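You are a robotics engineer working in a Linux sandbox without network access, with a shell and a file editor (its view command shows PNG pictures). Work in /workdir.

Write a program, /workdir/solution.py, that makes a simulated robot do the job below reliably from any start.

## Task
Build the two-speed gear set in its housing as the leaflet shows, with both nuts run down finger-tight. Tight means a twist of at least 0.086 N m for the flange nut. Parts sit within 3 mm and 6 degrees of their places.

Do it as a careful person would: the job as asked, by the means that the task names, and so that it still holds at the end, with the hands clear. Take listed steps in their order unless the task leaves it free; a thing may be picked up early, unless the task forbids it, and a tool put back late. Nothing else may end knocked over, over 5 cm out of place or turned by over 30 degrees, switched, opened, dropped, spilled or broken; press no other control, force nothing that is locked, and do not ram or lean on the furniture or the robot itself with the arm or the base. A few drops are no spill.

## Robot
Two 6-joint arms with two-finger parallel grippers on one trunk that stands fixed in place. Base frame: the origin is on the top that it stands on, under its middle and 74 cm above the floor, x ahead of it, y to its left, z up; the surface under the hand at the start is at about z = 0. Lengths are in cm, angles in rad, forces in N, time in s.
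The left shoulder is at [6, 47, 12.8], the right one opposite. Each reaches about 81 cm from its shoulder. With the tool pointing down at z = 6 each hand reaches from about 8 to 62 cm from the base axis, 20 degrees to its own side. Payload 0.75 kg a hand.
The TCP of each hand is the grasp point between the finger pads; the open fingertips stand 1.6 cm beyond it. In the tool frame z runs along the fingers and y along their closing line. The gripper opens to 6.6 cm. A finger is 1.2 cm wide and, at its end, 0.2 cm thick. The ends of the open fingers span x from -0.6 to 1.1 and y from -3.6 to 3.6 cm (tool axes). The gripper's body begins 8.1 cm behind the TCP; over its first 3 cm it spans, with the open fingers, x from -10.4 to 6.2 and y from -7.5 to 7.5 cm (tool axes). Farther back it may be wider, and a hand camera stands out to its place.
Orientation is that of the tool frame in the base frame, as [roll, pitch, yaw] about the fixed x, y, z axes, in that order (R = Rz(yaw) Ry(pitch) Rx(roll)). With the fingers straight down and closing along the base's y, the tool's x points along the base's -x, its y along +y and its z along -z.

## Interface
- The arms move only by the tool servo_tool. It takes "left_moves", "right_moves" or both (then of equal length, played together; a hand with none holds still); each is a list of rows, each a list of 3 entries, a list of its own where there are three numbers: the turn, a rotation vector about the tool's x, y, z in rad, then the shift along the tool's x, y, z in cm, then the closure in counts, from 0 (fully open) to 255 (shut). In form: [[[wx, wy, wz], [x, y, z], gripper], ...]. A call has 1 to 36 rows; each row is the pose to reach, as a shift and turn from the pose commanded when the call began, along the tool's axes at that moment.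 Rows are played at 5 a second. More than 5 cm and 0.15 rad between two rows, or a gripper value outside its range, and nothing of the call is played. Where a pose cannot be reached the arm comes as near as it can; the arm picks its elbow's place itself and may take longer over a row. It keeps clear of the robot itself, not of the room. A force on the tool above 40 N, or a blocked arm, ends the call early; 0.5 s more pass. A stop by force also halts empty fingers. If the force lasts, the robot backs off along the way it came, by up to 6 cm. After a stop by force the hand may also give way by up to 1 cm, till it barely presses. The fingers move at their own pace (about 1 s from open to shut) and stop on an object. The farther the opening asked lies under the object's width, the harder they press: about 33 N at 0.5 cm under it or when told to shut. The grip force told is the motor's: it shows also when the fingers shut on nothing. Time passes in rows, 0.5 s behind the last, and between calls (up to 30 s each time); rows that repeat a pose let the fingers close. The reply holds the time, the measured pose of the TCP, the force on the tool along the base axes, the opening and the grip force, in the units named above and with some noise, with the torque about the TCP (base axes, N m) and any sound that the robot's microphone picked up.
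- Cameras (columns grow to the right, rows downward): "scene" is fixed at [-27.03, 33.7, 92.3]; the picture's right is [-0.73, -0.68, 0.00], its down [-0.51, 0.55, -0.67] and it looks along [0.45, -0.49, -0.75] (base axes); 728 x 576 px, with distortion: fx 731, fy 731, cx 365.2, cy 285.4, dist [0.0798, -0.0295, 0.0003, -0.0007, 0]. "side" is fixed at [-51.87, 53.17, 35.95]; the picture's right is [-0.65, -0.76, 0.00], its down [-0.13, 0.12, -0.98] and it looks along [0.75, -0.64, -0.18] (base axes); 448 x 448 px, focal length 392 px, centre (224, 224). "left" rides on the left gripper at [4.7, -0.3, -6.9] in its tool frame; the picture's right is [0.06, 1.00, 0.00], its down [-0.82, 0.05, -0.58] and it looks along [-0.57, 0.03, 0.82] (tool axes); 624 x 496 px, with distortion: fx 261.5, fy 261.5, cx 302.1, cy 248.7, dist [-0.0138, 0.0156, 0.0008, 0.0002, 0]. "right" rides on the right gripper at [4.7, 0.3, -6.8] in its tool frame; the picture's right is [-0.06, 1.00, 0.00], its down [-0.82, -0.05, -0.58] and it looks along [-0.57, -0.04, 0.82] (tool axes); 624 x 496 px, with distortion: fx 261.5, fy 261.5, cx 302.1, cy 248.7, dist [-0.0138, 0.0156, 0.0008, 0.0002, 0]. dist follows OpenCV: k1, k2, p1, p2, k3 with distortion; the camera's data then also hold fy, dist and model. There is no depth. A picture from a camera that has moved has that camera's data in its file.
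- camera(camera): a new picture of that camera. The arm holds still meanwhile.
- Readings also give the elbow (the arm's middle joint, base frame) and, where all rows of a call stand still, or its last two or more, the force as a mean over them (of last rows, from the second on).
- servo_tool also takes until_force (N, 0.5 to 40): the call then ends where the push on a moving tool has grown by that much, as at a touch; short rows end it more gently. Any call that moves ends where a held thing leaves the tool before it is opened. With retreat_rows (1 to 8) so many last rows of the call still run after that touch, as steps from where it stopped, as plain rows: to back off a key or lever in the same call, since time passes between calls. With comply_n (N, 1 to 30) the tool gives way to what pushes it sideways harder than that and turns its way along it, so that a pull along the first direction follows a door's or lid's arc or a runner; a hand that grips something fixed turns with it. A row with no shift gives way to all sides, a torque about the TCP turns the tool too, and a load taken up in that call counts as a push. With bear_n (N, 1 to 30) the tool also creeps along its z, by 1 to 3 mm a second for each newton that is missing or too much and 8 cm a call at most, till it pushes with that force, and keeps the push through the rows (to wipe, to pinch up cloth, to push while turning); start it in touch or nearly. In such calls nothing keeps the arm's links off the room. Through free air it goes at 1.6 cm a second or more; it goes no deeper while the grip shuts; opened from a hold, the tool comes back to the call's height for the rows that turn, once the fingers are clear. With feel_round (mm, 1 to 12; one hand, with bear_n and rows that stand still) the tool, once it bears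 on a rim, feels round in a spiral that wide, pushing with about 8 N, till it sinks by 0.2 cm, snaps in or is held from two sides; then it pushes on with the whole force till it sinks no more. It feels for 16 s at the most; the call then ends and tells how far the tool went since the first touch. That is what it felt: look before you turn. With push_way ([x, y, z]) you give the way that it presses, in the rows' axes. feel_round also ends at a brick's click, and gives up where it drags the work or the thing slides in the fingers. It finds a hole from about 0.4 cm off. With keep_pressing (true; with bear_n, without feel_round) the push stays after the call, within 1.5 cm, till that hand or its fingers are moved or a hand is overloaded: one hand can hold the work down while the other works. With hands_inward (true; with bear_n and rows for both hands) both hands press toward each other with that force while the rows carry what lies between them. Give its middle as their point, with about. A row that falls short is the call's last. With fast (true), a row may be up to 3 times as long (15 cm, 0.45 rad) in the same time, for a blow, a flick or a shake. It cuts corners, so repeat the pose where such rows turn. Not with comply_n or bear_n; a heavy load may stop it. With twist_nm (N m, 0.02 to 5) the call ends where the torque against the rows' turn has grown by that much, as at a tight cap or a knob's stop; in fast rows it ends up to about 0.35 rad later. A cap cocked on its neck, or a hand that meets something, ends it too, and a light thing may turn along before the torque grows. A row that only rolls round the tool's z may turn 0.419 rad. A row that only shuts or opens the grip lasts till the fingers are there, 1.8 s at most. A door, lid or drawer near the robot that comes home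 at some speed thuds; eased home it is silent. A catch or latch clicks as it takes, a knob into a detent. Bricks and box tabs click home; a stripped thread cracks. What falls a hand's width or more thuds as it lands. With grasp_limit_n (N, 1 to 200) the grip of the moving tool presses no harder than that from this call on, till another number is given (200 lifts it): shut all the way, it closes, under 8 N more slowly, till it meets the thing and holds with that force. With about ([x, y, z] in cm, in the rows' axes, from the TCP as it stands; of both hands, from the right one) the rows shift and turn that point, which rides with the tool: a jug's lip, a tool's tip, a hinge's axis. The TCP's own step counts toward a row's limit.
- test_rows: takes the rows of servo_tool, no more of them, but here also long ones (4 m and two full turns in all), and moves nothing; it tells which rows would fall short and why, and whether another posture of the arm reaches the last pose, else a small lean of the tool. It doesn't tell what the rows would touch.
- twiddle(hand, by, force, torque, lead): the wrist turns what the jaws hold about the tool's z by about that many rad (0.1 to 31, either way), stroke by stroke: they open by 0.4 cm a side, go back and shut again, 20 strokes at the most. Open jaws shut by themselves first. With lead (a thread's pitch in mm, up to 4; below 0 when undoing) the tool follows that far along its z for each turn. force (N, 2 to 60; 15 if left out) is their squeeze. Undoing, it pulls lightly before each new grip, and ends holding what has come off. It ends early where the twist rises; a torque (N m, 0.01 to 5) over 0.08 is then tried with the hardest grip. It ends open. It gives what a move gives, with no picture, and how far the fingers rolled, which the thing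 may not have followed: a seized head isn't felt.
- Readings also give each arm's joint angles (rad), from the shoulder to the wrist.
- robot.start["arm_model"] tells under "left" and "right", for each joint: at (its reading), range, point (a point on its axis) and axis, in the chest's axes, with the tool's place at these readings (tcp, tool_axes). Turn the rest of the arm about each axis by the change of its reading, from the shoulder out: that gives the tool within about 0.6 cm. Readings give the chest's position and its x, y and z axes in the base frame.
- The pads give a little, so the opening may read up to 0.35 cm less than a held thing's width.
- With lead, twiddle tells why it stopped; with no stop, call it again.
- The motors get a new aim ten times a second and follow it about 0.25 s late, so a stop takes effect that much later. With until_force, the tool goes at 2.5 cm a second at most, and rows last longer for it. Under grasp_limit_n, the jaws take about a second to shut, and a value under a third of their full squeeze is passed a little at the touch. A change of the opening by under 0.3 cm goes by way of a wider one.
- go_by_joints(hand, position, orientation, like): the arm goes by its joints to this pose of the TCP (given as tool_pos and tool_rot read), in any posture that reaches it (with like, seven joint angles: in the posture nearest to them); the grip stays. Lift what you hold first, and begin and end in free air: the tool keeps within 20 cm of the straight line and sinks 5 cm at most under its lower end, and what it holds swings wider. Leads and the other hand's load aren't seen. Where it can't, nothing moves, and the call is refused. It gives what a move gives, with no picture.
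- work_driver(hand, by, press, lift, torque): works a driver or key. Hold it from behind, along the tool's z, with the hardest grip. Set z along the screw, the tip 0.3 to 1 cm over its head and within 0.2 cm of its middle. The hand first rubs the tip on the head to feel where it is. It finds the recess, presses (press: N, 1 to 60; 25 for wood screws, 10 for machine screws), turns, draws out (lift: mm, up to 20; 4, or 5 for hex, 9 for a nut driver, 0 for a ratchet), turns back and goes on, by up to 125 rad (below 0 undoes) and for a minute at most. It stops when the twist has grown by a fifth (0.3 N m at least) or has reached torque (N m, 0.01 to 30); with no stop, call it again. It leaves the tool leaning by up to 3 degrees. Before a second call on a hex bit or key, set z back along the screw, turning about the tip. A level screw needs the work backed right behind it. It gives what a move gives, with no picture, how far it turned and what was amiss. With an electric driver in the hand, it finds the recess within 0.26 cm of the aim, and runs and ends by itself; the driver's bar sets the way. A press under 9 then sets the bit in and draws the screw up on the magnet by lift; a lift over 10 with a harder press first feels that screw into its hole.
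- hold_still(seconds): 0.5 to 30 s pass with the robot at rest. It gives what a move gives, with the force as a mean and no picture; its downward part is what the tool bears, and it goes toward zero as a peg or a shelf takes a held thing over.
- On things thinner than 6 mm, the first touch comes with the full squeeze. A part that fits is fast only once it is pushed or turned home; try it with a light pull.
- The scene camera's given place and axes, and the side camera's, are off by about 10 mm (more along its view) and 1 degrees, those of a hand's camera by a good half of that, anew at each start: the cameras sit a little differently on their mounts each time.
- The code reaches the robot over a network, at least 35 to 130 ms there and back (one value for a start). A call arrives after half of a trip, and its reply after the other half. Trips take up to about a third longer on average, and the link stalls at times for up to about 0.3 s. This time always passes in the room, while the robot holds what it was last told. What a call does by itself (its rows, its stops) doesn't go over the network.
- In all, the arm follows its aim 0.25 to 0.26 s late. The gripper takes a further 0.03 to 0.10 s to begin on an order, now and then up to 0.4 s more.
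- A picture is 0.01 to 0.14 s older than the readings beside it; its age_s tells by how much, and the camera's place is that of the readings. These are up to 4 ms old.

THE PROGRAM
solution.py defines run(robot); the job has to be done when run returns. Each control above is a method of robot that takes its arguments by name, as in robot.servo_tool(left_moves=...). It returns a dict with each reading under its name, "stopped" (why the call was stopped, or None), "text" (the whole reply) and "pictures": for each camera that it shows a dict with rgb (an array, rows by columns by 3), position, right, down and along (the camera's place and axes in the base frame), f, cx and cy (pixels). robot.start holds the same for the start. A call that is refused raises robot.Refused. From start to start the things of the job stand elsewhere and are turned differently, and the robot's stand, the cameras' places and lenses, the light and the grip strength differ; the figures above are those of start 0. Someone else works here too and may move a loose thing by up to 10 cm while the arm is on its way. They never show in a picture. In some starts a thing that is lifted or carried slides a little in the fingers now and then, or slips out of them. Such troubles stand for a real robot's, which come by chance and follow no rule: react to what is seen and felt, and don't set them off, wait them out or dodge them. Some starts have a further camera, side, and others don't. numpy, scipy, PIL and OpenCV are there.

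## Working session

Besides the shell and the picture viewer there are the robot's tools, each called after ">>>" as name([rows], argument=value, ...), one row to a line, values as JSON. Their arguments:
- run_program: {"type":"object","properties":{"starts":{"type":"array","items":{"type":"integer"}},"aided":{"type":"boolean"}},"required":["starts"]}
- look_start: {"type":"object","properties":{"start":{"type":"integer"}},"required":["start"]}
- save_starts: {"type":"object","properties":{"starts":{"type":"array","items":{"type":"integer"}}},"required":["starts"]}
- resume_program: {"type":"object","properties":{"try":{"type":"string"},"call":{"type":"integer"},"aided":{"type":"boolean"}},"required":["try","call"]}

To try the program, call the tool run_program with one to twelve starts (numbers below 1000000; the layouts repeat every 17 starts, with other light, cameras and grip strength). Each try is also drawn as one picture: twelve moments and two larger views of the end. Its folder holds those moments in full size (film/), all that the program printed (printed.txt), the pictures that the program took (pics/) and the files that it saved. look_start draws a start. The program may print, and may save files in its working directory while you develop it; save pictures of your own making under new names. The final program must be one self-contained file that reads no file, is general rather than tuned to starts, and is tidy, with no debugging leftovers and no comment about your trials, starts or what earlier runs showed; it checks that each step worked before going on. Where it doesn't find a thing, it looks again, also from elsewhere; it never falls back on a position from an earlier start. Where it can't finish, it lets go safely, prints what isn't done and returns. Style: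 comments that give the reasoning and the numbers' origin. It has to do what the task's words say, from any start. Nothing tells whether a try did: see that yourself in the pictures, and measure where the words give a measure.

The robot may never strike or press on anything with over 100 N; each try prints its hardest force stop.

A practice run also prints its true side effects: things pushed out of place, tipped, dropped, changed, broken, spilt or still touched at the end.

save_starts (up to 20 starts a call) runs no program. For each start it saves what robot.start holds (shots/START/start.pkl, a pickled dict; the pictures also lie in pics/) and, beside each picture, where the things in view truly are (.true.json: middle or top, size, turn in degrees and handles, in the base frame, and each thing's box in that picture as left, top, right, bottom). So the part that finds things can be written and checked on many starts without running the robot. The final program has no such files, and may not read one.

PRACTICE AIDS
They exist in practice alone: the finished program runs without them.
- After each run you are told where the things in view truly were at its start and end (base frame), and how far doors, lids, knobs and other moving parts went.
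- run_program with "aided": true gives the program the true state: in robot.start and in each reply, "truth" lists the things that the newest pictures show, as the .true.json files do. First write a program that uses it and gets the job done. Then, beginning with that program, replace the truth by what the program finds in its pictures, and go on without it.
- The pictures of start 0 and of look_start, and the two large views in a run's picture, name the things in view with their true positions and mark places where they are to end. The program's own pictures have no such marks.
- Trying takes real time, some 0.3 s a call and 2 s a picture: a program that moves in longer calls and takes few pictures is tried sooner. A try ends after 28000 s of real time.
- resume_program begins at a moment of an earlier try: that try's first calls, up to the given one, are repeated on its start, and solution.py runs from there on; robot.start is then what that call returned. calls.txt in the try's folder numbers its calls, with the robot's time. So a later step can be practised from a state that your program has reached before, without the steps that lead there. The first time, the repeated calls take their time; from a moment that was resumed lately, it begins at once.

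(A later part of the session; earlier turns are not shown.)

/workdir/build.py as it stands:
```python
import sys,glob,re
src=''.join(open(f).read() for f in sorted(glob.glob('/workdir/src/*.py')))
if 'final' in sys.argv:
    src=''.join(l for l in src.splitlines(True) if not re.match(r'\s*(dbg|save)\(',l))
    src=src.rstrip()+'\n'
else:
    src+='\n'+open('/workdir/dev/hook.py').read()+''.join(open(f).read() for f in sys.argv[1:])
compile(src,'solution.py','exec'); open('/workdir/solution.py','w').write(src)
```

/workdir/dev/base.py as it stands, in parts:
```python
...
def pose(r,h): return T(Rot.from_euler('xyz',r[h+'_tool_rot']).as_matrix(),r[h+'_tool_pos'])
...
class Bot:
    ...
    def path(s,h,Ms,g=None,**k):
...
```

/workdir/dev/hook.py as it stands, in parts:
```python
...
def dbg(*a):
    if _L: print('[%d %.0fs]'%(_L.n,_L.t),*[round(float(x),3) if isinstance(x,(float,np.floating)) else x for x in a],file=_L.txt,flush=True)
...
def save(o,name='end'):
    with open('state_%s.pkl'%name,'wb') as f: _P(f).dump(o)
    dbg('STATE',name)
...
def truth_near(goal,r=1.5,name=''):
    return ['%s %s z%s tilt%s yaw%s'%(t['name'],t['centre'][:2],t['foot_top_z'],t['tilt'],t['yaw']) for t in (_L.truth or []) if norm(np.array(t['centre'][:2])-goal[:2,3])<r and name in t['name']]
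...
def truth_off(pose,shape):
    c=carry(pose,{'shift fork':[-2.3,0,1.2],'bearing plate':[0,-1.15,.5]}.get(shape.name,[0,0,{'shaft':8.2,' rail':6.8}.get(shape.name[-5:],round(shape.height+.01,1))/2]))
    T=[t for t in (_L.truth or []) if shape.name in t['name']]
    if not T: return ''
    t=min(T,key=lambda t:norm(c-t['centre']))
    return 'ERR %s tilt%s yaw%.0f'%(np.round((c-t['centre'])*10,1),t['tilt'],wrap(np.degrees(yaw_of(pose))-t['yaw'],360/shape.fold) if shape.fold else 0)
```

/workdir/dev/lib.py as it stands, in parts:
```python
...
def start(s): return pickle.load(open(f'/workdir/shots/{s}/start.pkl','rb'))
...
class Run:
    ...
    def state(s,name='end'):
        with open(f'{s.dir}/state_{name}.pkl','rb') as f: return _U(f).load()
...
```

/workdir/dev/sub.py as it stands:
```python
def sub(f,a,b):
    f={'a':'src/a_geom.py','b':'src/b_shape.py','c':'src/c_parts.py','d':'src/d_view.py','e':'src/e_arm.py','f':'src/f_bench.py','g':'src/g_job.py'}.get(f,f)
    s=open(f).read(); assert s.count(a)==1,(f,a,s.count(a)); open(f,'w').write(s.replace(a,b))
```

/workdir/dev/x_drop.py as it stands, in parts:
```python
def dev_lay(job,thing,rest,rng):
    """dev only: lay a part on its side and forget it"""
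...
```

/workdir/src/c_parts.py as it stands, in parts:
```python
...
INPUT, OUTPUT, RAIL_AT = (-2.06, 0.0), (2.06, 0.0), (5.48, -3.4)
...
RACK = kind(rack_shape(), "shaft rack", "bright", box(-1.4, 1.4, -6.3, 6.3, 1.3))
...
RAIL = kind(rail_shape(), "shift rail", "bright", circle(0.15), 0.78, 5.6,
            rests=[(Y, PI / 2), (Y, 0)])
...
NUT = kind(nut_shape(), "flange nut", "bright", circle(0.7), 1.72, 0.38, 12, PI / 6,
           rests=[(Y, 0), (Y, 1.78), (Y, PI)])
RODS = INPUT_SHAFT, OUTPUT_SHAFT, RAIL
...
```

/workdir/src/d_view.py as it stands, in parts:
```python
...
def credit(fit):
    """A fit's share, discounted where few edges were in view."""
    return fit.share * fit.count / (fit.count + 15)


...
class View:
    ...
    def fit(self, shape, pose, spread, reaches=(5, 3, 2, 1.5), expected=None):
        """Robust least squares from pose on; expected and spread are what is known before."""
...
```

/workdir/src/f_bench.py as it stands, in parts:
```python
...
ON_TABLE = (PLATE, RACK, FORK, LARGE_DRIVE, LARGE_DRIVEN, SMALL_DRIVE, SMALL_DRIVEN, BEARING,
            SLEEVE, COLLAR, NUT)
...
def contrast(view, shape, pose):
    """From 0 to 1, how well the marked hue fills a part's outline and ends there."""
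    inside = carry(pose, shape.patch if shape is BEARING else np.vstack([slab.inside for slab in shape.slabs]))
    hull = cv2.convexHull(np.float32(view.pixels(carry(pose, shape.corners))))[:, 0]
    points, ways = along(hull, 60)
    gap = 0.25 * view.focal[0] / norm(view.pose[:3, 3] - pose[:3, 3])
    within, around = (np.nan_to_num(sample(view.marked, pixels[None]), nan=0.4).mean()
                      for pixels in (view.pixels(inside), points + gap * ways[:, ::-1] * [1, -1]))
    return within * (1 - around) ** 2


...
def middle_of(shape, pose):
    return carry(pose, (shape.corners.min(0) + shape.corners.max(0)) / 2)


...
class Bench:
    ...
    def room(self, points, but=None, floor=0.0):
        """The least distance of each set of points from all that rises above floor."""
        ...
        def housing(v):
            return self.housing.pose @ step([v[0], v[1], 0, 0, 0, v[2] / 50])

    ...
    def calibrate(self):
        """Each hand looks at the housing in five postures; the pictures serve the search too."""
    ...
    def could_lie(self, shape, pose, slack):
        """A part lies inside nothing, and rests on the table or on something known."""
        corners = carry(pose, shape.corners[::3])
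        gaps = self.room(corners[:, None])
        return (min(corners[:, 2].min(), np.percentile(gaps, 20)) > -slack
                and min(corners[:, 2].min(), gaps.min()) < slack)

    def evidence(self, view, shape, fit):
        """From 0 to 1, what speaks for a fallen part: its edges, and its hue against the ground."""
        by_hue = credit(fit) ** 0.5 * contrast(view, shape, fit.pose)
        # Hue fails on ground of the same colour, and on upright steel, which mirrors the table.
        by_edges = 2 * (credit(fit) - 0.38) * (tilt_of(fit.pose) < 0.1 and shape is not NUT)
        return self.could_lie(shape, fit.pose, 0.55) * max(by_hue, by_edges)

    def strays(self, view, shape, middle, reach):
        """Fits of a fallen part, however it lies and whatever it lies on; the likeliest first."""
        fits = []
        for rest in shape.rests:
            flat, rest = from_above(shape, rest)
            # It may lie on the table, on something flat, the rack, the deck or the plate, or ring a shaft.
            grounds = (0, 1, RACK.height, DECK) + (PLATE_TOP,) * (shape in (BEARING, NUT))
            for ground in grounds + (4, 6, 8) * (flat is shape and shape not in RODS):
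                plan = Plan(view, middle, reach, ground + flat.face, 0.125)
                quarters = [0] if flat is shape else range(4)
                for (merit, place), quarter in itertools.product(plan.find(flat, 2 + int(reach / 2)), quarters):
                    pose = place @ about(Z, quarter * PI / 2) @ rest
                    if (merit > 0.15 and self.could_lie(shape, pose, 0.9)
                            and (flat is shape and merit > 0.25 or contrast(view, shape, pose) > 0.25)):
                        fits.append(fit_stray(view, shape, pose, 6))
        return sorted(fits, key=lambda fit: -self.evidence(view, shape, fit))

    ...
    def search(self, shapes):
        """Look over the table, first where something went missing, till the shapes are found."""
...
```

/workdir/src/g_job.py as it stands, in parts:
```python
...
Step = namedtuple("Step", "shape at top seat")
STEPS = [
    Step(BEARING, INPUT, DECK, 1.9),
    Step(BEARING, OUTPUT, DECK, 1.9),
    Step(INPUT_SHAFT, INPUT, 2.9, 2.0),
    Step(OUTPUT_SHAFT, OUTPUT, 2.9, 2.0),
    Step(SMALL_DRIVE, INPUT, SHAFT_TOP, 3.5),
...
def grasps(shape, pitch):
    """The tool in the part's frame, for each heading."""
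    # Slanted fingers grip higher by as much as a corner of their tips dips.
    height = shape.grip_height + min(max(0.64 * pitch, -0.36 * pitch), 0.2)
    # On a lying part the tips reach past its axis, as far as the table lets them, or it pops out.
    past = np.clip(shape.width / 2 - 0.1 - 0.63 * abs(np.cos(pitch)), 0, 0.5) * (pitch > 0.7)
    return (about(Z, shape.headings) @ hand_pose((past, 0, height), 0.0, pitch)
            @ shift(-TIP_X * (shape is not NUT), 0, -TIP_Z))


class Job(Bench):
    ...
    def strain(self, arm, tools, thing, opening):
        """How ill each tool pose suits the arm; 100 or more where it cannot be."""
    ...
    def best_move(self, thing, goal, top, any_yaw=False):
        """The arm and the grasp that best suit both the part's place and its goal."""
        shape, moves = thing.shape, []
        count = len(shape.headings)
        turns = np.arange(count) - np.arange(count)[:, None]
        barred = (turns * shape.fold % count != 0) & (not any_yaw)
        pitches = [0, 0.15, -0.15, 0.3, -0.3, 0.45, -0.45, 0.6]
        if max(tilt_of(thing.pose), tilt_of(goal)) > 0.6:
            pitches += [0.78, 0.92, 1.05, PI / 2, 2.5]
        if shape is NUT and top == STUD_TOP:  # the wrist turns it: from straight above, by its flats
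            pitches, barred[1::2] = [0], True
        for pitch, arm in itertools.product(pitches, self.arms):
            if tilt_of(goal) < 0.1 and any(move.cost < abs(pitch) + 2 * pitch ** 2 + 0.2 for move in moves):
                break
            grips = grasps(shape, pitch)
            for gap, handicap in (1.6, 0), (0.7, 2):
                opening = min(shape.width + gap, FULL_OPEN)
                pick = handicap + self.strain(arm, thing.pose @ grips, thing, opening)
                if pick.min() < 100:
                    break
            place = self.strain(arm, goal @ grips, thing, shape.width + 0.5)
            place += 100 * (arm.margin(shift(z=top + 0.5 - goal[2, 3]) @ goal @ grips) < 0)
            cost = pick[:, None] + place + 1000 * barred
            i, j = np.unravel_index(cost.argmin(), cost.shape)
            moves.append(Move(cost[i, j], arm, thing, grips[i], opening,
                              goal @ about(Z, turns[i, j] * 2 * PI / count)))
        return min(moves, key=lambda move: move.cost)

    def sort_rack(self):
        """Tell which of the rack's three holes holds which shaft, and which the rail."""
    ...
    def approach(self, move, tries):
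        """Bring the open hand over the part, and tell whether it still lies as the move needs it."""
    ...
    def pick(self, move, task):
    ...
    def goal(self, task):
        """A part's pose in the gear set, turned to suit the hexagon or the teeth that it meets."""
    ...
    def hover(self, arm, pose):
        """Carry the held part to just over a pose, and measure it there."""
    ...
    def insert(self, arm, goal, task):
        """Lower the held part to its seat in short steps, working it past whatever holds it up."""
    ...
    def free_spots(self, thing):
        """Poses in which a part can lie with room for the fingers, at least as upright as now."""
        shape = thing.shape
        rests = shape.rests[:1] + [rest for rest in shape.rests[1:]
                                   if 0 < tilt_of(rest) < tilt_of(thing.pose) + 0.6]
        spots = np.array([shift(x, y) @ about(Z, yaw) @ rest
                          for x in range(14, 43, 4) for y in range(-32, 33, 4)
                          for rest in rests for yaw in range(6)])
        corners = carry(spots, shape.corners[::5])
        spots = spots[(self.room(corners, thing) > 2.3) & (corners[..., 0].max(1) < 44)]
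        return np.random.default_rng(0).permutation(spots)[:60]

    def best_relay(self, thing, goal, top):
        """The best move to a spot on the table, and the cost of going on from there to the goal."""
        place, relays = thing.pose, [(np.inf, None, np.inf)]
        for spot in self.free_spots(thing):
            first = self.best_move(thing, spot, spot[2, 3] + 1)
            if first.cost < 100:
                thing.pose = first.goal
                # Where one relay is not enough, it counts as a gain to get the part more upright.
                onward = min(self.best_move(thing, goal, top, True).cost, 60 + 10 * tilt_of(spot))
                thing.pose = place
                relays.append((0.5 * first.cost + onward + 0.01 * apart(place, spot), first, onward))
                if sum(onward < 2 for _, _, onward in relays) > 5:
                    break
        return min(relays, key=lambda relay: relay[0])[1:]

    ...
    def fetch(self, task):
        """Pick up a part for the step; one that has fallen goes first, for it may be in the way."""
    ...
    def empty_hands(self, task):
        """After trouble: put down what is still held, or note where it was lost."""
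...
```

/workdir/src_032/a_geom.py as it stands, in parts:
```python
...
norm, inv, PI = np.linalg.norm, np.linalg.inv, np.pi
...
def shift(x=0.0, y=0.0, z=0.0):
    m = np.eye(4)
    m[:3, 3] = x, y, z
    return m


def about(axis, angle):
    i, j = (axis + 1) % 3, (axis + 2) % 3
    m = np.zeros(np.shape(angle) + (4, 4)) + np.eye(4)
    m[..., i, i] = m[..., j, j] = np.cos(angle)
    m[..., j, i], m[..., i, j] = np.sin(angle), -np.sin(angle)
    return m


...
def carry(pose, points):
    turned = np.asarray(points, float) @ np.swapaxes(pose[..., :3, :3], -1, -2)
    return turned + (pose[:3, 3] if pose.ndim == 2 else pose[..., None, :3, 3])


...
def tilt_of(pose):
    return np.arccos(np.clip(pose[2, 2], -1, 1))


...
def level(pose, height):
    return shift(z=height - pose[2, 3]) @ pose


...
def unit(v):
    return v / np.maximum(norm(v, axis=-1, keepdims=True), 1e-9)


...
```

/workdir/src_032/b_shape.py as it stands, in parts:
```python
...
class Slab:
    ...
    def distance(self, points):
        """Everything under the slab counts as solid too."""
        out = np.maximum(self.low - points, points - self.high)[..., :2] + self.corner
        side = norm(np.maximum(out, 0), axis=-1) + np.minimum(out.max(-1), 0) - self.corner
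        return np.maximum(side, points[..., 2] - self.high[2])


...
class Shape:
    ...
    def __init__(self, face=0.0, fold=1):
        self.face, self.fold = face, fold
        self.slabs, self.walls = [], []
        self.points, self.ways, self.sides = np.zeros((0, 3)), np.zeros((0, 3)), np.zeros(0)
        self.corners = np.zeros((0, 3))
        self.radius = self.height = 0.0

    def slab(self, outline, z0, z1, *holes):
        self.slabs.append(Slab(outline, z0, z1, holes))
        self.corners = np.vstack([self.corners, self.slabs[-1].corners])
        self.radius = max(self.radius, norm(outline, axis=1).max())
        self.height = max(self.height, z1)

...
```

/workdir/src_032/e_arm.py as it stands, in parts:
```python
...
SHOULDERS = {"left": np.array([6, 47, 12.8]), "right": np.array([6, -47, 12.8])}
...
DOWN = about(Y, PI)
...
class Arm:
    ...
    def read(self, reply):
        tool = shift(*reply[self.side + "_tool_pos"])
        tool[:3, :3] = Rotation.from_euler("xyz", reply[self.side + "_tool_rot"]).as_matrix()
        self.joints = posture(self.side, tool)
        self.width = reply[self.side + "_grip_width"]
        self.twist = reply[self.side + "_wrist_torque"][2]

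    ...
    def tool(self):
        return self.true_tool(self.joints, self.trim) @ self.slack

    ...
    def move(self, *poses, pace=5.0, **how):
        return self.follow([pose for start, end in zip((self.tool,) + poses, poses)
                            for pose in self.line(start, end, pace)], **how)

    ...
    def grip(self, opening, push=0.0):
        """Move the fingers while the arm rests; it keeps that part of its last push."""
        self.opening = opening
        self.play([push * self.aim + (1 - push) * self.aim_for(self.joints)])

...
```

```bash
cd /workdir && cp -r src src_034 && cat dev/sub.py && python - <<'E'
exec(open('dev/sub.py').read())
sub('b',"""        self.corners = np.zeros((0, 3))
""","""        self.corners = self.inside = np.zeros((0, 3))
""")
sub('b',"""        self.radius = max(self.radius, norm""","""        self.inside = np.vstack([self.inside, self.slabs[-1].inside])
        self.radius = max(self.radius, norm""")
sub('f',"np.vstack([slab.inside for slab in shape.slabs]))","shape.inside)")
sub('f','''        corners = carry(pose, shape.corners[::3])
        gaps = self.room(corners[:, None])
        return (min(corners[:, 2].min(), np.percentile(gaps, 20)) > -slack
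                and min(corners[:, 2].min(), gaps.min()) < slack)
''','''        corners, inside = carry(pose, shape.corners[::3]), carry(pose, shape.inside)
        lowest, gaps = corners[:, 2].min(), self.room(inside[:, None])
        return (min(lowest, np.percentile(gaps, 20)) > -slack
                and min(lowest, gaps.min(), self.room(corners)) < slack)
''')
sub('f','''        by_edges = 2 * (credit(fit) - 0.38) * (tilt_of(fit.pose) < 0.1 and shape is not NUT)
        return''','''        by_edges = 2 * (credit(fit) - 0.38) * self.hue_fails(shape, fit.pose)
        return''')
sub('f','''        # Hue fails on ground of the same colour, and on upright steel, which mirrors the table.
''','')
sub('f','''    def evidence(self''','''    def hue_fails(self, shape, pose):
        """Upright steel mirrors the table, and a rod that lies on the rack has much its hue."""
        if tilt_of(pose) < 0.1:
            return shape is not NUT
        return shape in RODS and abs(tilt_of(pose) - PI / 2) < 0.15 and any(
            thing.shape is RACK and RACK.slabs[0].distance(middle_of(shape, inv(thing.pose) @ pose)) < 1.2
            for thing in self.loose)

    def evidence(self''')
sub('f',"(flat is shape and merit > 0.25 or contrast","(merit > 0.25 and self.hue_fails(shape, pose) or contrast")
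sub('g','''        spots = np.array([shift(x, y) @ about(Z, yaw) @ rest
''','''        if shape is NUT and tilt_of(thing.pose) > 1.6:
            # So near the table a hand turns by 1.6 rad at most; the nut falls on its foot from there.
            rests[0] = shift(z=0.25) @ about(Y, 0.25)
        spots = np.array([shift(x, y) @ about(Z, yaw) @ rest
''')
E
M=1 python dev/stray.py "034_start69 9 RAIL 325 327 329 331 334, 034_start71 9 RAIL 354 356 358 361 363" 2>&1 | tail -20
cat > t.py <<'E'
import sys; sys.path.insert(0,'/workdir/dev')
exec(open('/workdir/dev/lib.py').read())
R=Run('034_start70'); j=R.state(15); t=[t for t in j.loose if t.shape is NUT][0]
for yaw in range(0,6,1):
    t.pose=shift(22,24)@about(Z,yaw)@NUT.rests[1]; t0=time.time()
    m,on=j.best_relay(t,j.goal(STEPS[15]),STEPS[15].top); print(m.cost,on,m.arm.side,m.goal[:3,3],tilt_of(m.goal),tilt_of(m.grasp@DOWN),time.time()-t0)
E
python t.py
```

```text
def sub(f,a,b):
    f={'a':'src/a_geom.py','b':'src/b_shape.py','c':'src/c_parts.py','d':'src/d_view.py','e':'src/e_arm.py','f':'src/f_bench.py','g':'src/g_job.py'}.get(f,f)
    s=open(f).read(); assert s.count(a)==1,(f,a,s.count(a)); open(f,'w').write(s.replace(a,b))
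034_start69 325_left 17s [(0.58, 0.81, [35.9, 25.5, 1.8], 93), (0.57, 0.81, [35.9, 25.3, 2.2], 90)] [([35.8, 25.3, 2.2], 90)]
034_start69 327_left 20s [(0.67, 0.86, [35.8, 25.5, 2.3], 89), (0.63, 0.84, [35.9, 25.4, 2.2], 89)] [([35.8, 25.3, 2.2], 90)]
034_start69 329_left 26s [(0.46, 0.72, [35.8, 25.4, 2.2], 90), (0.45, 0.73, [35.8, 25.4, 2.2], 90)] [([35.8, 25.3, 2.2], 90)]
034_start69 331_left 21s [(0.72, 0.88, [35.9, 25.5, 2.6], 82), (0.72, 0.89, [35.9, 25.5, 1.9], 86)] [([35.8, 25.3, 2.2], 90)]
034_start69 334_left 22s [(0.75, 0.91, [36.1, 32.2, 4.4], 1), (0.66, 0.87, [35.8, 25.5, 2.3], 87)] [([35.8, 25.3, 2.2], 90)]
034_start71 354_left 16s [(0.45, 0.6, [35.8, 22.7, 2.0], 93), (0.44, 0.55, [35.7, 22.7, 2.2], 89)] [([35.9, 22.8, 2.2], 90)]
034_start71 356_left 18s [(0.47, 1.0, [33.4, 31.1, 5.2], 1), (0.38, 0.9, [36.6, 22.2, 1.2], 79)] [([35.9, 22.8, 2.2], 90)]
034_start71 358_left 28s [(0.48, 0.96, [35.0, 34.0, 5.0], 1), (0.33, 0.45, [35.6, 22.5, 2.2], 89)] [([35.9, 22.8, 2.2], 90)]
034_start71 361_left 19s [(0.34, 0.45, [35.6, 22.8, 2.2], 90), (0.33, 0.44, [35.6, 22.7, 2.2], 89)] [([35.9, 22.8, 2.2], 90)]
034_start71 363_left 20s [(0.44, 0.64, [35.8, 22.6, 1.7], 98), (0.39, 0.51, [35.8, 22.7, 2.2], 89)] [([35.9, 22.8, 2.2], 90)]
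4.607096558974566 1.095315787652597 left [34.   28.    0.25] 0.2500000000000002 1.0500000000000003 10.223036766052246
4.317507814154641 1.095315787652597 left [34.   28.    0.25] 0.2500000000000002 1.0500000000000003 9.398897886276245Traceback (most recent call last):
  File "/workdir/t.py", line 6, in <module>
    m,on=j.best_relay(t,j.goal(STEPS[15]),STEPS[15].top); print(m.cost,on,m.arm.side,m.goal[:3,3],tilt_of(m.goal),tilt_of(m.grasp@DOWN),time.time()-t0)
                                                                ^^^^^^
AttributeError: 'NoneType' object has no attribute 'cost'
```

```bash
cd /workdir && python - <<'E'
exec(open('dev/sub.py').read())
sub('g',"0, 0.5) * (pitch > 0.7)\n","0, 0.5)\n    past *= np.sign(pitch) * (abs(pitch) > 0.7)\n")
sub('g',"[0.78, 0.92, 1.05, PI / 2, 2.5]","[0.78, 0.92, 1.05, PI / 2, -PI / 2, 2.5]")
sub('g','''                # Where one relay is not enough, it counts as a gain to get the part more upright.
                onward = min(self.best_move(thing, goal, top, True).cost, 60 + 10 * tilt_of(spot))
''','''                # Where one relay is not enough, it is a gain to get the part more upright,
                # or its top turned toward the shoulder, from where the fingers reach it best.
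                away = first.goal[:2, 2] @ unit(spot[:2, 3] - SHOULDERS[first.arm.side][:2])
                onward = min(self.best_move(thing, goal, top, True).cost,
                             60 + 10 * tilt_of(spot) + 3 * away)
''')
E
cat > t.py <<'E'
import sys; sys.path.insert(0,'/workdir/dev')
exec(open('/workdir/dev/lib.py').read())
R=Run('034_start70'); j=R.state(15); t=[t for t in j.loose if t.shape is NUT][0]
rng=np.random.default_rng(1)
for k in range(10):
    t.pose=shift(rng.uniform(8,45),rng.uniform(-45,45))@about(Z,rng.uniform(0,7))@NUT.rests[1+k%2]; t0=time.time()
    if j.room(carry(t.pose,NUT.corners),t)<1.5: continue
    print('start',t.pose[:3,3],tilt_of(t.pose))
    for _ in range(4):
        m,on=j.best_relay(t,j.goal(STEPS[15]),STEPS[15].top)
        if not m: print('  NONE'); break
        print('  %.1f %.1f'%(m.cost,on),m.arm.side,m.goal[:3,3],'%.2f %.2f %.0fs'%(tilt_of(m.goal),tilt_of(m.grasp@DOWN),time.time()-t0)); t.pose=m.goal
        if on<50: break
E
python t.py
```

```text
start [26.937 40.542  1.049] 1.78
  4.4 1.1 left [34.   32.    0.25] 0.25 1.05 12s
start [ 43.1   -16.935   1.   ] 3.141592653589793
  4.8 75.1 right [ 38.    -32.      1.049] 1.78 2.50 11s
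  4.8 1.2 right [ 30.   -32.     0.25] 0.25 1.05 21s
start [38.625 -8.172  1.049] 1.78
  1.0 74.9 right [42.    -4.     1.049] 1.78 1.57 12s
  0.9 74.9 right [42.    -4.     1.049] 1.78 1.57 23s
  0.9 74.9 right [42.    -4.     1.049] 1.78 1.57 35s
  0.9 74.9 right [42.    -4.     1.049] 1.78 1.57 45s
start [ 9.02  22.816  1.   ] 3.141592653589793
  4.4 75.4 left [26.    28.     1.049] 1.78 2.50 11s
  4.6 1.1 left [34.   28.    0.25] 0.25 1.05 23s
start [20.2   25.959  1.049] 1.78
  0.9 74.9 left [26.    20.     1.049] 1.78 1.57 12s
  0.8 74.9 left [26.    20.     1.049] 1.78 1.57 24s
  0.8 74.9 left [26.    20.     1.049] 1.78 1.57 35s
  0.8 74.9 left [26.    20.     1.049] 1.78 1.57 47s
start [ 24.779 -32.936   1.   ] 3.141592653589793
  4.6 75.1 right [ 38.    -32.      1.049] 1.78 2.50 11s
  4.8 1.2 right [ 30.   -32.     0.25] 0.25 1.05 21s
start [ 15.528 -21.392   1.049] 1.78
  5.0 1.2 right [ 30.   -32.     0.25] 0.25 1.05 10s
start [43.581 20.231  1.049] 1.78
  4.7 1.1 left [34.   28.    0.25] 0.25 1.05 12s
start [ 18.245 -30.541   1.   ] 3.141592653589793
  4.6 75.1 right [ 38.    -32.      1.049] 1.78 2.50 11s
  4.8 1.2 right [ 30.   -32.     0.25] 0.25 1.05 20s
```

```bash
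cd /workdir && python - <<'E'
exec(open('dev/sub.py').read())
sub('g','''                # or its top turned toward the shoulder, from where the fingers reach it best.
                away = first.goal[:2, 2] @ unit(spot[:2, 3] - SHOULDERS[first.arm.side][:2])
                onward = min(self.best_move(thing, goal, top, True).cost,
                             60 + 10 * tilt_of(spot) + 3 * away)
''','''                # or to where a slanted hand can take it next.
                slanted = first.goal @ grasps(thing.shape, 0.59 * tilt_of(spot))
                hardship = self.strain(first.arm, slanted, thing, first.opening).min(initial=9)
                onward = min(self.best_move(thing, goal, top, True).cost,
                             60 + 10 * tilt_of(spot) + hardship)
''')
E
python t.py
```

```text
start [26.937 40.542  1.049] 1.78
  4.4 1.1 left [34.   32.    0.25] 0.25 1.05 12s
start [ 43.1   -16.935   1.   ] 3.141592653589793
  4.2 79.8 right [ 14.    -24.      1.049] 1.78 2.50 11s
  4.5 1.2 right [ 42.   -28.     0.25] 0.25 1.05 16s
start [38.625 -8.172  1.049] 1.78
  1.0 79.7 right [ 34.    -32.      1.049] 1.78 1.57 12s
  4.3 1.2 right [ 30.   -32.     0.25] 0.25 1.05 22s
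start [ 9.02  22.816  1.   ] 3.141592653589793
  3.7 79.7 left [22.    32.     1.049] 1.78 2.50 11s
  4.3 1.1 left [34.   28.    0.25] 0.25 1.05 23s
start [20.2   25.959  1.049] 1.78
  1.0 79.7 left [14.    20.     1.049] 1.78 1.57 12s
  4.3 1.2 left [18.    8.    0.25] 0.25 1.05 24s
start [ 24.779 -32.936   1.   ] 3.141592653589793
  4.0 79.8 right [ 14.    -24.      1.049] 1.78 2.50 11s
  4.5 1.2 right [ 42.   -28.     0.25] 0.25 1.05 17s
start [ 15.528 -21.392   1.049] 1.78
  5.0 1.2 right [ 30.   -32.     0.25] 0.25 1.05 11s
start [43.581 20.231  1.049] 1.78
  4.7 1.1 left [34.   28.    0.25] 0.25 1.05 12s
start [ 18.245 -30.541   1.   ] 3.141592653589793
  4.0 79.8 right [ 14.    -24.      1.049] 1.78 2.50 11s
  4.5 1.2 right [ 42.   -28.     0.25] 0.25 1.05 17s
```

```bash
cd /workdir && cat > x.py <<'E'
MODE=''
def dev_run(robot):
    job=Job(robot); job.calibrate(); job.search(ON_TABLE); job.sort_rack()
    rng=np.random.default_rng(int(abs(robot.start['left_tool_pos'][0])*100))
    def tries(task):
        for _ in range(5):
            try:
                job.empty_hands(task); m=job.fetch(task); job.hover(m.arm,level(m.goal,task.top+1)); dbg('GOTIT',task.shape.name,truth_off(m.arm.tool@m.arm.hold,task.shape)); return m
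            except (Trouble,robot.Refused) as e:
                dbg('TROUBLE',e,truth_near(np.eye(4),200,task.shape.name)); job.shunned.append(job.working.tool)
                if 'not found' in str(e): break
    save(job,0)
    for k in 1,2:
        dev_lay(job,[t for t in job.loose if t.shape is NUT][0],shift(z=.9)@about(Y,1.55) if k==1 else shift(z=3.5)@about(Y,1.7),rng)
        tries(STEPS[15]); job.empty_hands(STEPS[15]); job.shunned=[]
    rail=[t for t in job.loose if t.shape is RAIL][0]
    m=job.best_move(rail,shift(z=3)@rail.pose,4); job.approach(m,0); job.pick(m,STEPS[0]); arm=m.arm
    arm.move(shift(*rng.normal(0,.5,2),.5)@arm.tool); arm.grip(3); arm.move(shift(z=4)@arm.tool); arm.grip(0)
    tries(Step(RAIL,RAIL_AT,8,3.4))
_goal=Job.goal
Job.goal=lambda s,t: s.housing.pose@shift(*t.at,t.seat)
E
python build.py dev/x_drop.py x.py
```

```text
(no output)
```

>>> run_program(starts=[69,70,71,73], aided=true)

```text
start 69: the program ran to its end; ended at 829 s after 289 calls; force stops 0; side effects: gs rail is still touched; picture: runs/035_start69/film.png
truly, at the start (base frame, cm): ball bearing middle [26.2, 33.5, 0.5], turned -130.0 degrees; ball bearing middle [35.1, 45.0, 0.5], turned 134.0 degrees; ball bearing middle [41.6, 28.2, 0.5], turned -51.0 degrees; ball bearing middle [6.3, 31.0, 0.5], turned 90.0 degrees; input shaft middle [36.0, 32.5, 5.0], turned -25.0 degrees; output shaft middle [36.0, 27.5, 5.0], turned -12.0 degrees; small drive gear middle [17.1, 27.2, 0.7], turned -16.0 degrees; large driven gear middle [15.7, -10.1, 0.7], turned -92.0 degrees; large drive gear middle [20.5, -29.0, 0.7], turned 56.0 degrees; small driven gear middle [35.7, 12.4, 0.7], turned -69.0 degrees; spacer sleeve middle [30.3, -23.6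, 1.0], turned 48.0 degrees; grooved shift collar middle [36.9, -27.2, 1.0], turned -109.0 degrees; shift fork middle [44.0, -35.0, 1.2], turned 81.0 degrees; shift rail middle [36.0, 22.5, 3.8], turned 92.0 degrees; bearing plate middle [36.3, -6.8, 0.5], turned -103.0 degrees; flange nut middle [42.6, 15.9, 0.5], turned -120.0 degrees
truly, at the end (base frame, cm): ball bearing middle [26.2, 33.5, 0.5], turned -130.0 degrees; ball bearing middle [35.1, 45.0, 0.5], turned 134.0 degrees; ball bearing middle [41.6, 28.2, 0.5], turned -51.0 degrees; ball bearing middle [6.3, 31.0, 0.5], turned 90.0 degrees; input shaft middle [36.0, 32.5, 5.0], turned -25.0 degrees; output shaft middle [36.0, 27.5, 5.0], turned -12.0 degrees; small drive gear middle [17.1, 27.2, 0.7], turned -16.0 degrees; large driven gear middle [15.7, -10.1, 0.7], turned -92.0 degrees; large drive gear middle [20.5, -29.0, 0.7], turned 56.0 degrees; small driven gear middle [35.7, 12.4, 0.7], turned -69.0 degrees; spacer sleeve middle [30.3, -23.6, 1.0], turned 48.0 degrees; grooved shift collar middle [36.9, -27.2, 1.0], turned -109.0 degrees; shift fork middle [44.0, -35.0, 1.2], turned 81.0 degrees; shift rail middle [22.7, -0.4, 12.5], turned -142.0 degrees; bearing plate middle [36.3, -6.8, 0.5], turned -103.0 degrees; flange nut middle [22.2, 24.2, 0.5], turned -7.0 degrees
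calls 289 sim 829.2 real 798 cpu 359

start 70: the program ran to its end; ended at 147 s after 78 calls; force stops 0; side effects: gs rail is still touched; picture: runs/035_start70/film.png
truly, at the start (base frame, cm): ball bearing middle [26.3, 11.6, 0.5], turned -144.0 degrees; ball bearing middle [10.0, 9.4, 0.5], turned -179.0 degrees; ball bearing middle [18.8, 17.1, 0.5], turned -72.0 degrees; ball bearing middle [8.6, 18.0, 0.5], turned 25.0 degrees; input shaft middle [36.0, 17.5, 5.0], turned -25.0 degrees; output shaft middle [36.0, 12.5, 5.0], turned -12.0 degrees; small drive gear middle [41.8, 0.1, 0.7], turned -90.0 degrees; large driven gear middle [29.6, -37.8, 0.7], turned -175.0 degrees; large drive gear middle [13.0, -16.2, 0.7], turned 32.0 degrees; small driven gear middle [25.6, 25.8, 0.7], turned 34.0 degrees; spacer sleeve middle [37.7, -13.2, 1.0], turned 169.0 degrees; grooved shift collar middle [7.5, -30.9, 1.0], turned 95.0 degrees; shift fork middle [28.2, -45.1, 1.2], turned -4.0 degrees; shift rail middle [36.0, 7.5, 3.8], turned 92.0 degrees; bearing plate middle [40.3, -31.4, 0.5], turned -88.0 degrees; flange nut middle [15.3, 3.0, 0.5], turned -70.0 degrees
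truly, at the end (base frame, cm): ball bearing middle [26.3, 11.6, 0.5], turned -144.0 degrees; ball bearing middle [10.0, 9.4, 0.5], turned -179.0 degrees; ball bearing middle [18.8, 17.1, 0.5], turned -72.0 degrees; ball bearing middle [8.6, 18.0, 0.5], turned 25.0 degrees; input shaft middle [36.0, 17.5, 5.0], turned -25.0 degrees; output shaft middle [36.0, 12.5, 5.0], turned -12.0 degrees; small drive gear middle [41.8, 0.1, 0.7], turned -90.0 degrees; large driven gear middle [29.6, -37.8, 0.7], turned -175.0 degrees; large drive gear middle [13.0, -16.2, 0.7], turned 32.0 degrees; small driven gear middle [25.6, 25.8, 0.7], turned 34.0 degrees; spacer sleeve middle [37.7, -13.2, 1.0], turned 169.0 degrees; grooved shift collar middle [7.5, -30.9, 1.0], turned 95.0 degrees; shift fork middle [28.2, -45.1, 1.2], turned -4.0 degrees; shift rail middle [36.1, 7.3, 3.8], turned 92.0 degrees; bearing plate middle [40.3, -31.4, 0.5], turned -88.0 degrees; flange nut middle [15.3, 3.0, 0.5], turned -70.0 degrees
run:2076 > dev_run:2150 > dev_lay:2103 > pick:1651 > check_hold:986 Trouble('the flange nut is not in the fingers')
calls 78 sim 147.1 real 157 cpu 40

start 71: the program ran to its end; ended at 108 s after 48 calls; force stops 0; side effects: none; picture: runs/035_start71/film.png
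truly, at the start (base frame, cm): ball bearing middle [30.1, 36.6, 0.5], turned -79.0 degrees; ball bearing middle [28.6, 25.6, 0.5], turned 47.0 degrees; ball bearing middle [40.5, 41.9, 0.5], turned 123.0 degrees; ball bearing middle [5.0, 27.2, 0.5], turned 72.0 degrees; input shaft middle [36.0, 32.5, 5.0], turned -25.0 degrees; output shaft middle [36.0, 27.5, 5.0], turned -12.0 degrees; small drive gear middle [43.8, 17.0, 0.7], turned 161.0 degrees; large driven gear middle [11.7, -7.4, 0.7], turned -37.0 degrees; large drive gear middle [25.9, -18.1, 0.7], turned -180.0 degrees; small driven gear middle [14.9, 16.9, 0.7], turned -127.0 degrees; spacer sleeve middle [38.1, -15.0, 1.0], turned 44.0 degrees; grooved shift collar middle [33.0, -13.9, 1.0], turned -1.0 degrees; shift fork middle [17.6, -26.4, 1.2], turned -4.0 degrees; shift rail middle [36.0, 22.5, 3.8], turned 92.0 degrees; bearing plate middle [49.3, -27.0, 0.5], turned 5.0 degrees; flange nut middle [15.0, 11.0, 0.5], turned -53.0 degrees
truly, at the end (base frame, cm): ball bearing middle [30.1, 36.6, 0.5], turned -79.0 degrees; ball bearing middle [28.6, 25.6, 0.5], turned 47.0 degrees; ball bearing middle [40.5, 41.9, 0.5], turned 123.0 degrees; ball bearing middle [5.0, 27.2, 0.5], turned 72.0 degrees; input shaft middle [36.0, 32.5, 5.0], turned -25.0 degrees; output shaft middle [36.0, 27.5, 5.0], turned -12.0 degrees; small drive gear middle [43.8, 17.0, 0.7], turned 161.0 degrees; large driven gear middle [11.7, -7.4, 0.7], turned -37.0 degrees; large drive gear middle [25.9, -18.1, 0.7], turned -180.0 degrees; small driven gear middle [14.9, 16.9, 0.7], turned -127.0 degrees; grooved shift collar middle [33.0, -13.9, 1.0], turned -1.0 degrees; shift fork middle [17.6, -26.4, 1.2],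 turned -4.0 degrees; shift rail middle [36.0, 22.5, 3.8], turned 92.0 degrees; bearing plate middle [49.3, -27.0, 0.5], turned 5.0 degrees; flange nut middle [15.0, 11.0, 0.5], turned -53.0 degrees; flange nut middle [25.0, -11.5, 0.5], turned -55.0 degrees
run:2076 > dev_run:2150 > dev_lay:2103 > pick:1643 Trouble('the flange nut is not between the fingers')
calls 48 sim 107.6 real 125 cpu 41

start 73: the program ran to its end; ended at 427 s after 168 calls; force stops 0; side effects: gs rail is still touched; picture: runs/035_start73/film.png
truly, at the start (base frame, cm): ball bearing middle [17.1, 8.7, 0.5], turned -171.0 degrees; ball bearing middle [13.1, 26.2, 0.5], turned 141.0 degrees; ball bearing middle [14.1, 16.4, 0.5], turned 95.0 degrees; ball bearing middle [42.3, 7.3, 0.5], turned -108.0 degrees; input shaft middle [41.0, 27.5, 5.0], turned -25.0 degrees; output shaft middle [41.0, 22.5, 5.0], turned -12.0 degrees; small drive gear middle [35.0, 33.7, 0.7], turned 50.0 degrees; large driven gear middle [12.8, -6.6, 0.7], turned 169.0 degrees; large drive gear middle [31.2, -18.7, 0.7], turned -22.0 degrees; small driven gear middle [44.4, -2.9, 0.7], turned -111.0 degrees; spacer sleeve middle [39.0, -0.8, 1.0], turned -157.0 degrees; grooved shift collar middle [29.4, -29.0, 1.0], turned 88.0 degrees; shift fork middle [20.5, -35.1, 1.2], turned 36.0 degrees; shift rail middle [41.0, 17.5, 3.8], turned 92.0 degrees; bearing plate middle [54.6, -24.9, 0.5], turned 121.0 degrees; flange nut middle [44.8, -10.1, 0.5], turned -4.0 degrees
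truly, at the end (base frame, cm): ball bearing middle [17.1, 8.7, 0.5], turned -171.0 degrees; ball bearing middle [13.1, 26.2, 0.5], turned 141.0 degrees; ball bearing middle [14.1, 16.4, 0.5], turned 95.0 degrees; ball bearing middle [42.3, 7.3, 0.5], turned -108.0 degrees; input shaft middle [41.0, 27.5, 5.0], turned -25.0 degrees; output shaft middle [41.0, 22.5, 5.0], turned -12.0 degrees; small drive gear middle [35.0, 33.7, 0.7], turned 50.0 degrees; large driven gear middle [8.9, 2.4, 0.7], turned 167.0 degrees; large drive gear middle [31.2, -18.7, 0.7], turned -22.0 degrees; small driven gear middle [44.4, -2.9, 0.7], turned -111.0 degrees; spacer sleeve middle [39.0, -0.8, 1.0], turned -157.0 degrees; grooved shift collar middle [29.4, -29.0, 1.0], turned 88.0 degrees; shift fork middle [20.5, -35.1, 1.2], turned 36.0 degrees; shift rail middle [27.4, -5.2, 13.9], turned 126.0 degrees; bearing plate middle [54.6, -24.9, 0.5], turned 121.0 degrees; flange nut middle [23.3, -10.8, 1.0], turned -101.0 degrees
calls 168 sim 426.8 real 454 cpu 198
```

```bash
cd /workdir && for s in 69 70 71 73; do echo == $s; W=190 ./lg 035_start$s | sed -n '/STATE 0/,$p' | grep -v "fly\|grasp off\|bring\|sight\|held" | head -60; done
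```

```text
== 69
[45 94s] STATE 0
[45 94s] LAY flange nut 5.41 [24.7 23.6] 0.78
[47 98s] examine [(0.85, 124, ([-0.03, -0. , -0.17, 0.01, -0. , -0. ]))]
[49 101s] examine [(0.95, 124, ([-0.04, -0.01, 0.02, 0. , -0. , -0. ]))]
[50 102s] gripped 1.6 [-0.5 -1.0 -0.8 -0.5 0.3 -1.7]
[57 115s] strays [(0.38, ([23.8 , 24.18, 0.84]), 1.22), (0.37, ([24.1 , 24.28, 1.05]), 1.78)] ['flange nut [23.7, 23.8] z[-0.2, 2.1] tilt103 yaw-137.0']
[59 130s] checked 0.468 0.351 [23.3 23.4 1.0] [0.7 0.7 0.2] ERR [-0.5 -0.1 1.6] tilt103 yaw0
[59 130s] RELAY 107.935 1.108 79.877 left [22.0 24.0] 1.78 1.571
[62 154s] examine [(0.64, 124, ([-0.04, -0.04, -0.07, 0. , -0.04, -0.01]))]
[64 157s] examine [(0.53, 123, ([-0.14, 0.04, -0.53, 0.04, 0.41, 0.01]))]
[66 160s] gripped 1.98 [0.4 1.0 -0.5 -5.5 5.6 -1.6]
[71 168s] RELAY 110.897 5.094 1.172 left [14.0 20.0] 0.25 1.05
[74 187s] examine [(0.66, 124, ([ 0.23, 0.26, 0.29, 0.07, -0.01, 0.03]))]
[76 190s] examine [(0.66, 107, ([-0.79, -0.47, -0.03, -0.13, 0.07, 0.65]))]
[78 194s] gripped 1.78 [0.2 1.5 -0.8 0.1 1.9 2.3]
[83 206s] STEP flange nut left 1.173 pitch 0.0 place -60.38
[85 210s] examine [(0.56, 78, ([ 0.91, 0.05, 0.69, -0.07, -0.04, -0.21]))]
[87 213s] examine [(0.47, 116, ([ 0.07, 0.14, -0.08, 0.05, 0.03, -0.36]))]
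[89 216s] gripped 0.0 [0.2 1.6 -1.3 5.2 -0.1 3.3]
[89 216s] TROUBLE the flange nut is not in the fingers ['flange nut [14.4, 20.9] z[0.4, 1.5] tilt176 yaw-84.0']
[92 220s] strays [(0.74, ([14.61, 20.56, 1.04]), 3.14), (0.73, ([14.61, 20.56, 1.04]), 3.14)] ['flange nut [14.4, 20.9] z[0.4, 1.5] tilt176 yaw-84.0']
[94 241s] checked 0.729 0.531 [14.6 20.6 1.0] [0.0 0.0 -1.0] ERR [1.5 -3.3 -5.0] tilt176 yaw23
[94 241s] RELAY 129.257 4.745 79.71 right [14.0 -20.0] 1.78 2.5
[98 271s] examine [(0.86, 118, ([-0.09, -0.01, 0.01, 0. , 0. , 0.29]))]
[98 271s] RELAY 129.249 5.636 79.906 left [22.0 28.0] 1.78 2.5
[102 299s] examine [(0.8, 120, ([ 0.38, -0.19, -0.08, -0. , -0. , -0.11]))]
[104 301s] examine [(0.58, 113, ([-0. , 0.01, 0.12, -0. , -0. , 0.3 ]))]
[106 304s] gripped 1.98 [0.3 0.8 -0.1 -3.4 0.0 6.5]
[112 316s] RELAY 110.88 5.107 1.172 left [14.0 20.0] 0.25 1.05
[114 332s] examine [(0.82, 125, ([ 0.33, 0.06, 0.35, 0.09, 0.02, -0.04]))]
[116 335s] examine [(0.8, 124, ([-0.28, -0.02, -0.09, -0.01, -0.02, 0.01]))]
[118 338s] gripped 1.96 [0.7 -0.2 0.0 1.1 -3.1 -1.5]
[119 340s] TROUBLE the flange nut is not in the fingers ['flange nut [22.9, 28.8] z[0.0, 1.0] tilt180 yaw113.0']
[122 345s] strays [(0.84, ([22.95, 28.96, 0.82]), 0.34), (0.84, ([22.94, 28.95, 0.83]), 0.34)] ['flange nut [22.9, 28.8] z[0.0, 1.0] tilt180 yaw113.0']
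[124 360s] checked 0.768 0.514 [22.9 28.9 1.0] [0.0 0.0 -1.0] ERR [0.4 0.6 -0.2] tilt180 yaw20
[124 360s] RELAY 128.967 5.789 80.906 left [22.0 28.0] 1.78 2.5
[127 387s] examine [(0.83, 119, ([ 0.2 , 0.39, -0.01, -0. , 0. , -0.08]))]
[129 390s] examine [(0.63, 118, ([ 0.02, 0.04, 0.11, -0. , -0. , 0.31]))]
[131 393s] gripped 1.98 [1.2 -0.3 -0.3 -4.7 5.3 -0.9]
[137 406s] RELAY 110.79 6.083 1.172 left [14.0 20.0] 0.25 1.05
[139 422s] examine [(0.72, 71, ([0.4 , 0.31, 0.27, 0.01, 0. , 0.01]))]
[141 425s] examine [(0.85, 124, ([ 0.04, -0.11, -0.02, 0.01, 0. , 0.02]))]
[143 428s] gripped 1.96 [-0.0 0.6 -0.7 2.6 -3.5 -1.6]
[148 438s] STEP flange nut left 1.181 pitch 0.0 place -60.38
[150 443s] examine [(0.73, 117, ([ 0.3 , -0.25, 0.02, -0.12, -0.23, -1.15]))]
[150 443s] STEP flange nut left 0.788 pitch 0.0 place -60.38
[152 445s] examine [(0.77, 116, ([-0.08, -0.03, 0.04, -0. , -0.01, -1.07]))]
[154 447s] examine [(0.94, 117, ([-0.02, 0.11, -0.17, 0. , 0. , 0.01]))]
[156 449s] gripped 1.6 [0.4 1.4 -0.2 1.5 3.8 -3.7]
[161 456s] GOTIT flange nut ERR [-0.6 -0.1 1.3] tilt1 yaw0
[165 463s] LAY flange nut 5.522 [16.8 15.2] 0.78
[167 471s] examine [(0.9, 124, ([-0.36, 0.32, -0.15, -0. , 0.01, -0. ]))]
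[169 474s] examine [(0.92, 124, ([-0.12, -0. , 0.01, 0. , -0. , 0.01]))]
[172 477s] gripped 1.84 [-1.0 2.4 -1.0 1.6 -1.5 -7.4]
[178 488s] strays [(0.52, ([14.31, 16.27, 1.02]), 3.14), (0.52, ([14.32, 16.27, 1.01]), 3.14)] ['flange nut [26.0, 24.1] z[0.0, 1.0] tilt0 yaw-8.0']
[180 505s] checked 0.524 0.533 [14.3 16.3 1.0] [0.0 0.0 -1.0] ERR [-117.1 -78.3 -0.4] tilt0 yaw25
[180 505s] RELAY 129.376 6.842 79.71 right [14.0 -20.0] 1.78 2.5
[183 533s] examine [(0.88, 117, ([-0.11, 0.09, -0.03, -0. , 0. , 0.06]))]
[185 536s] examine [(0.68, 117, ([ 0.01, 0. , 0.08, -0.21, -0.19, 0.76]))]
[191 544s] gripped 0.0 [5.4 -17.7 22.0 17.7 27.8 19.3]
== 70
[68 133s] STATE 0
[68 133s] LAY flange nut 11.837 [19.1 8.3] 0.78
[70 138s] examine [(0.86, 124, ([-0.17, 0.11, -0.01, 0. , 0.01, -0.04]))]
[72 141s] examine [(0.91, 124, ([-0.12, -0.02, -0. , 0. , 0. , -0. ]))]
[78 147s] gripped 0.0 [3.3 4.9 -16.8 18.4 -11.8 -8.1]
[78 147s] EXC run:2076 > dev_run:2150 > dev_lay:2103 > pick:1651 > check_hold:986 Trouble('the flange nut is not in the fingers')
== 71
[43 97s] STATE 0
[43 97s] LAY flange nut 5.798 [33.5 -17.4] 0.78
[46 105s] examine [(0.86, 123, ([-0.17, 0.1 , -0.23, 0.01, 0. , 0.03]))]
[48 108s] examine [(0.38, 65, ([-1.31, 0.05, 0.16, -0. , -0. , -0. ]))]
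[48 108s] EXC run:2076 > dev_run:2150 > dev_lay:2103 > pick:1643 Trouble('the flange nut is not between the fingers')
== 73
[56 120s] STATE 0
[56 120s] LAY flange nut 4.949 [12.3 -22.2] 0.78
[59 126s] examine [(0.93, 124, ([-0.23, 0.08, -0.2 , 0.01, 0. , -0. ]))]
[61 129s] examine [(0.92, 123, ([-0.04, 0.01, 0.05, 0. , -0. , 0. ]))]
[63 132s] gripped 1.86 [-0.1 0.2 -1.6 -1.6 1.4 -1.0]
[69 143s] strays [(0.73, ([ 15.17, -21.64, 1. ]), 3.14), (0.73, ([ 15.17, -21.63, 0.99]), 3.14)] ['flange nut [14.7, -21.8] z[0.0, 1.0] tilt180 yaw-53.0']
[71 158s] checked 0.557 0.515 [15.1 -21.6 1.0] [-0.0 -0.0 -1.0] ERR [3.5 1.8 -0.4] tilt180 yaw23
[71 158s] RELAY 128.415 3.687 79.77 right [14.0 -16.0] 1.78 2.5
[73 181s] examine [(0.76, 119, ([ 0.12, 0.08, -0.01, -0. , -0. , 0.12]))]
[75 184s] examine [(0.65, 110, ([ 0.03, 0.01, 0.04, -0. , 0. , 0.33]))]
[77 186s] gripped 1.98 [0.7 0.9 -0.2 -3.7 -0.3 0.9]
[82 197s] RELAY 113.057 4.344 62.748 right [14.0 -20.0] 0.25 1.05
[84 212s] examine [(0.85, 72, ([-0.04, -0.07, -0.06, -0.02, 0.03, -0.01]))]
[86 215s] examine [(0.8, 71, ([-0.01, -0.02, 0.04, -0. , -0. , 0.01]))]
[87 217s] gripped 1.98 [-0.3 0.3 0.2 -1.8 -5.3 12.8]
[93 230s] RELAY 104.917 0.581 0.894 right [14.0 4.0] 0.0 0.0
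[95 237s] examine [(0.81, 110, ([-0. , 0.15, -0.12, 0.25, -0.14, 2.06]))]
[97 240s] examine [(0.86, 123, ([-0.05, -0.05, -0.06, -0. , 0. , 0.03]))]
[98 241s] gripped 1.83 [-0.5 -1.1 -0.4 -5.9 2.9 31.9]
[103 250s] STEP flange nut left 0.797 pitch 0.0 place -60.128
[106 256s] examine [(0.79, 116, ([ 0.06, -0.22, 0.07, -0.01, -0.01, 0.07]))]
[108 259s] examine [(0.92, 117, ([ 0.03, 0.01, -0.05, -0. , -0. , -0.01]))]
[109 260s] gripped 1.59 [0.8 0.6 -0.2 -2.5 1.9 -4.5]
[114 267s] GOTIT flange nut ERR [180.9 39.7 117.6] tilt0 yaw30
[118 276s] LAY flange nut 5.287 [23.3 -10.2] 0.78
[121 283s] examine [(0.9, 124, ([-0.01, -0.06, 0.1 , -0. , 0.01, 2.09]))]
[123 286s] examine [(0.87, 123, ([ 0. , -0.12, 0.02, 0. , -0. , 0. ]))]
[125 288s] gripped 1.59 [0.3 -0.5 -0.8 -0.7 0.7 0.3]
[132 303s] strays [(0.37, ([25.96, -0.06, 2.6 ]), 1.26), (0.37, ([25.75, -0.68, 3.25]), 1.26)] ['flange nut [23.3, -10.8] z[-0.3, 2.2] tilt101 yaw-101.0']
[134 320s] checked 0.07 0.108 [25.4 -0.6 3.2] [0.9 0.0 0.3] ERR [25.2 102.5 24.0] tilt101 yaw-15
[136 324s] strays [(0.45, ([ 23.72, -10.24, 1.11]), 1.77), (0.42, ([ 24.03, -10.33, 2.1 ]), 1.76)] ['flange nut [23.3, -10.8] z[-0.3, 2.2] tilt101 yaw-101.0']
[139 340s] checked 0.412 0.355 [23.6 -10.3 1.0] [0.2 -0.9 -0.2] ERR [4.5 0.4 -0.7] tilt101 yaw28
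[141 348s] strays [(0.43, ([ 23.71, -10.33, 1.05]), 1.78), (0.34, ([ 23.84, -11.45, 1.24]), 1.49)] ['flange nut [23.3, -10.8] z[-0.3, 2.2] tilt101 yaw-101.0']
[144 363s] checked 0.451 0.375 [23.6 -10.1 1.0] [0.3 -0.9 -0.2] ERR [4.9 1.9 -0.7] tilt101 yaw-24
[148 401s] examine [(0.87, 67, ([ 0.02, -0.03, 0. , 0. , 0.01, -0. ]))]
[150 403s] examine [(0.86, 65, ([ 0. , -0.04, -0. , -0. , 0. , -0. ]))]
[151 405s] gripped 0.66 [-0.3 -0.2 0.4 -3.9 4.9 3.9]
[157 413s] STEP shift rail left 0.827 pitch 0.15 place -60.128
[159 415s] examine [(0.67, 67, ([-0.21, 0.15, -0.01, -0.01, -0.01, -0. ]))]
[161 417s] examine [(0.66, 67, ([-0.04, 0.12, 0.02, 0. , -0.01, -0. ]))]
[163 420s] gripped 0.66 [0.2 -0.4 -0.9 2.3 -3.0 2.8]
[168 427s] GOTIT shift rail ERR [9.3 -6.1 -3.6] tilt2 yaw0
```

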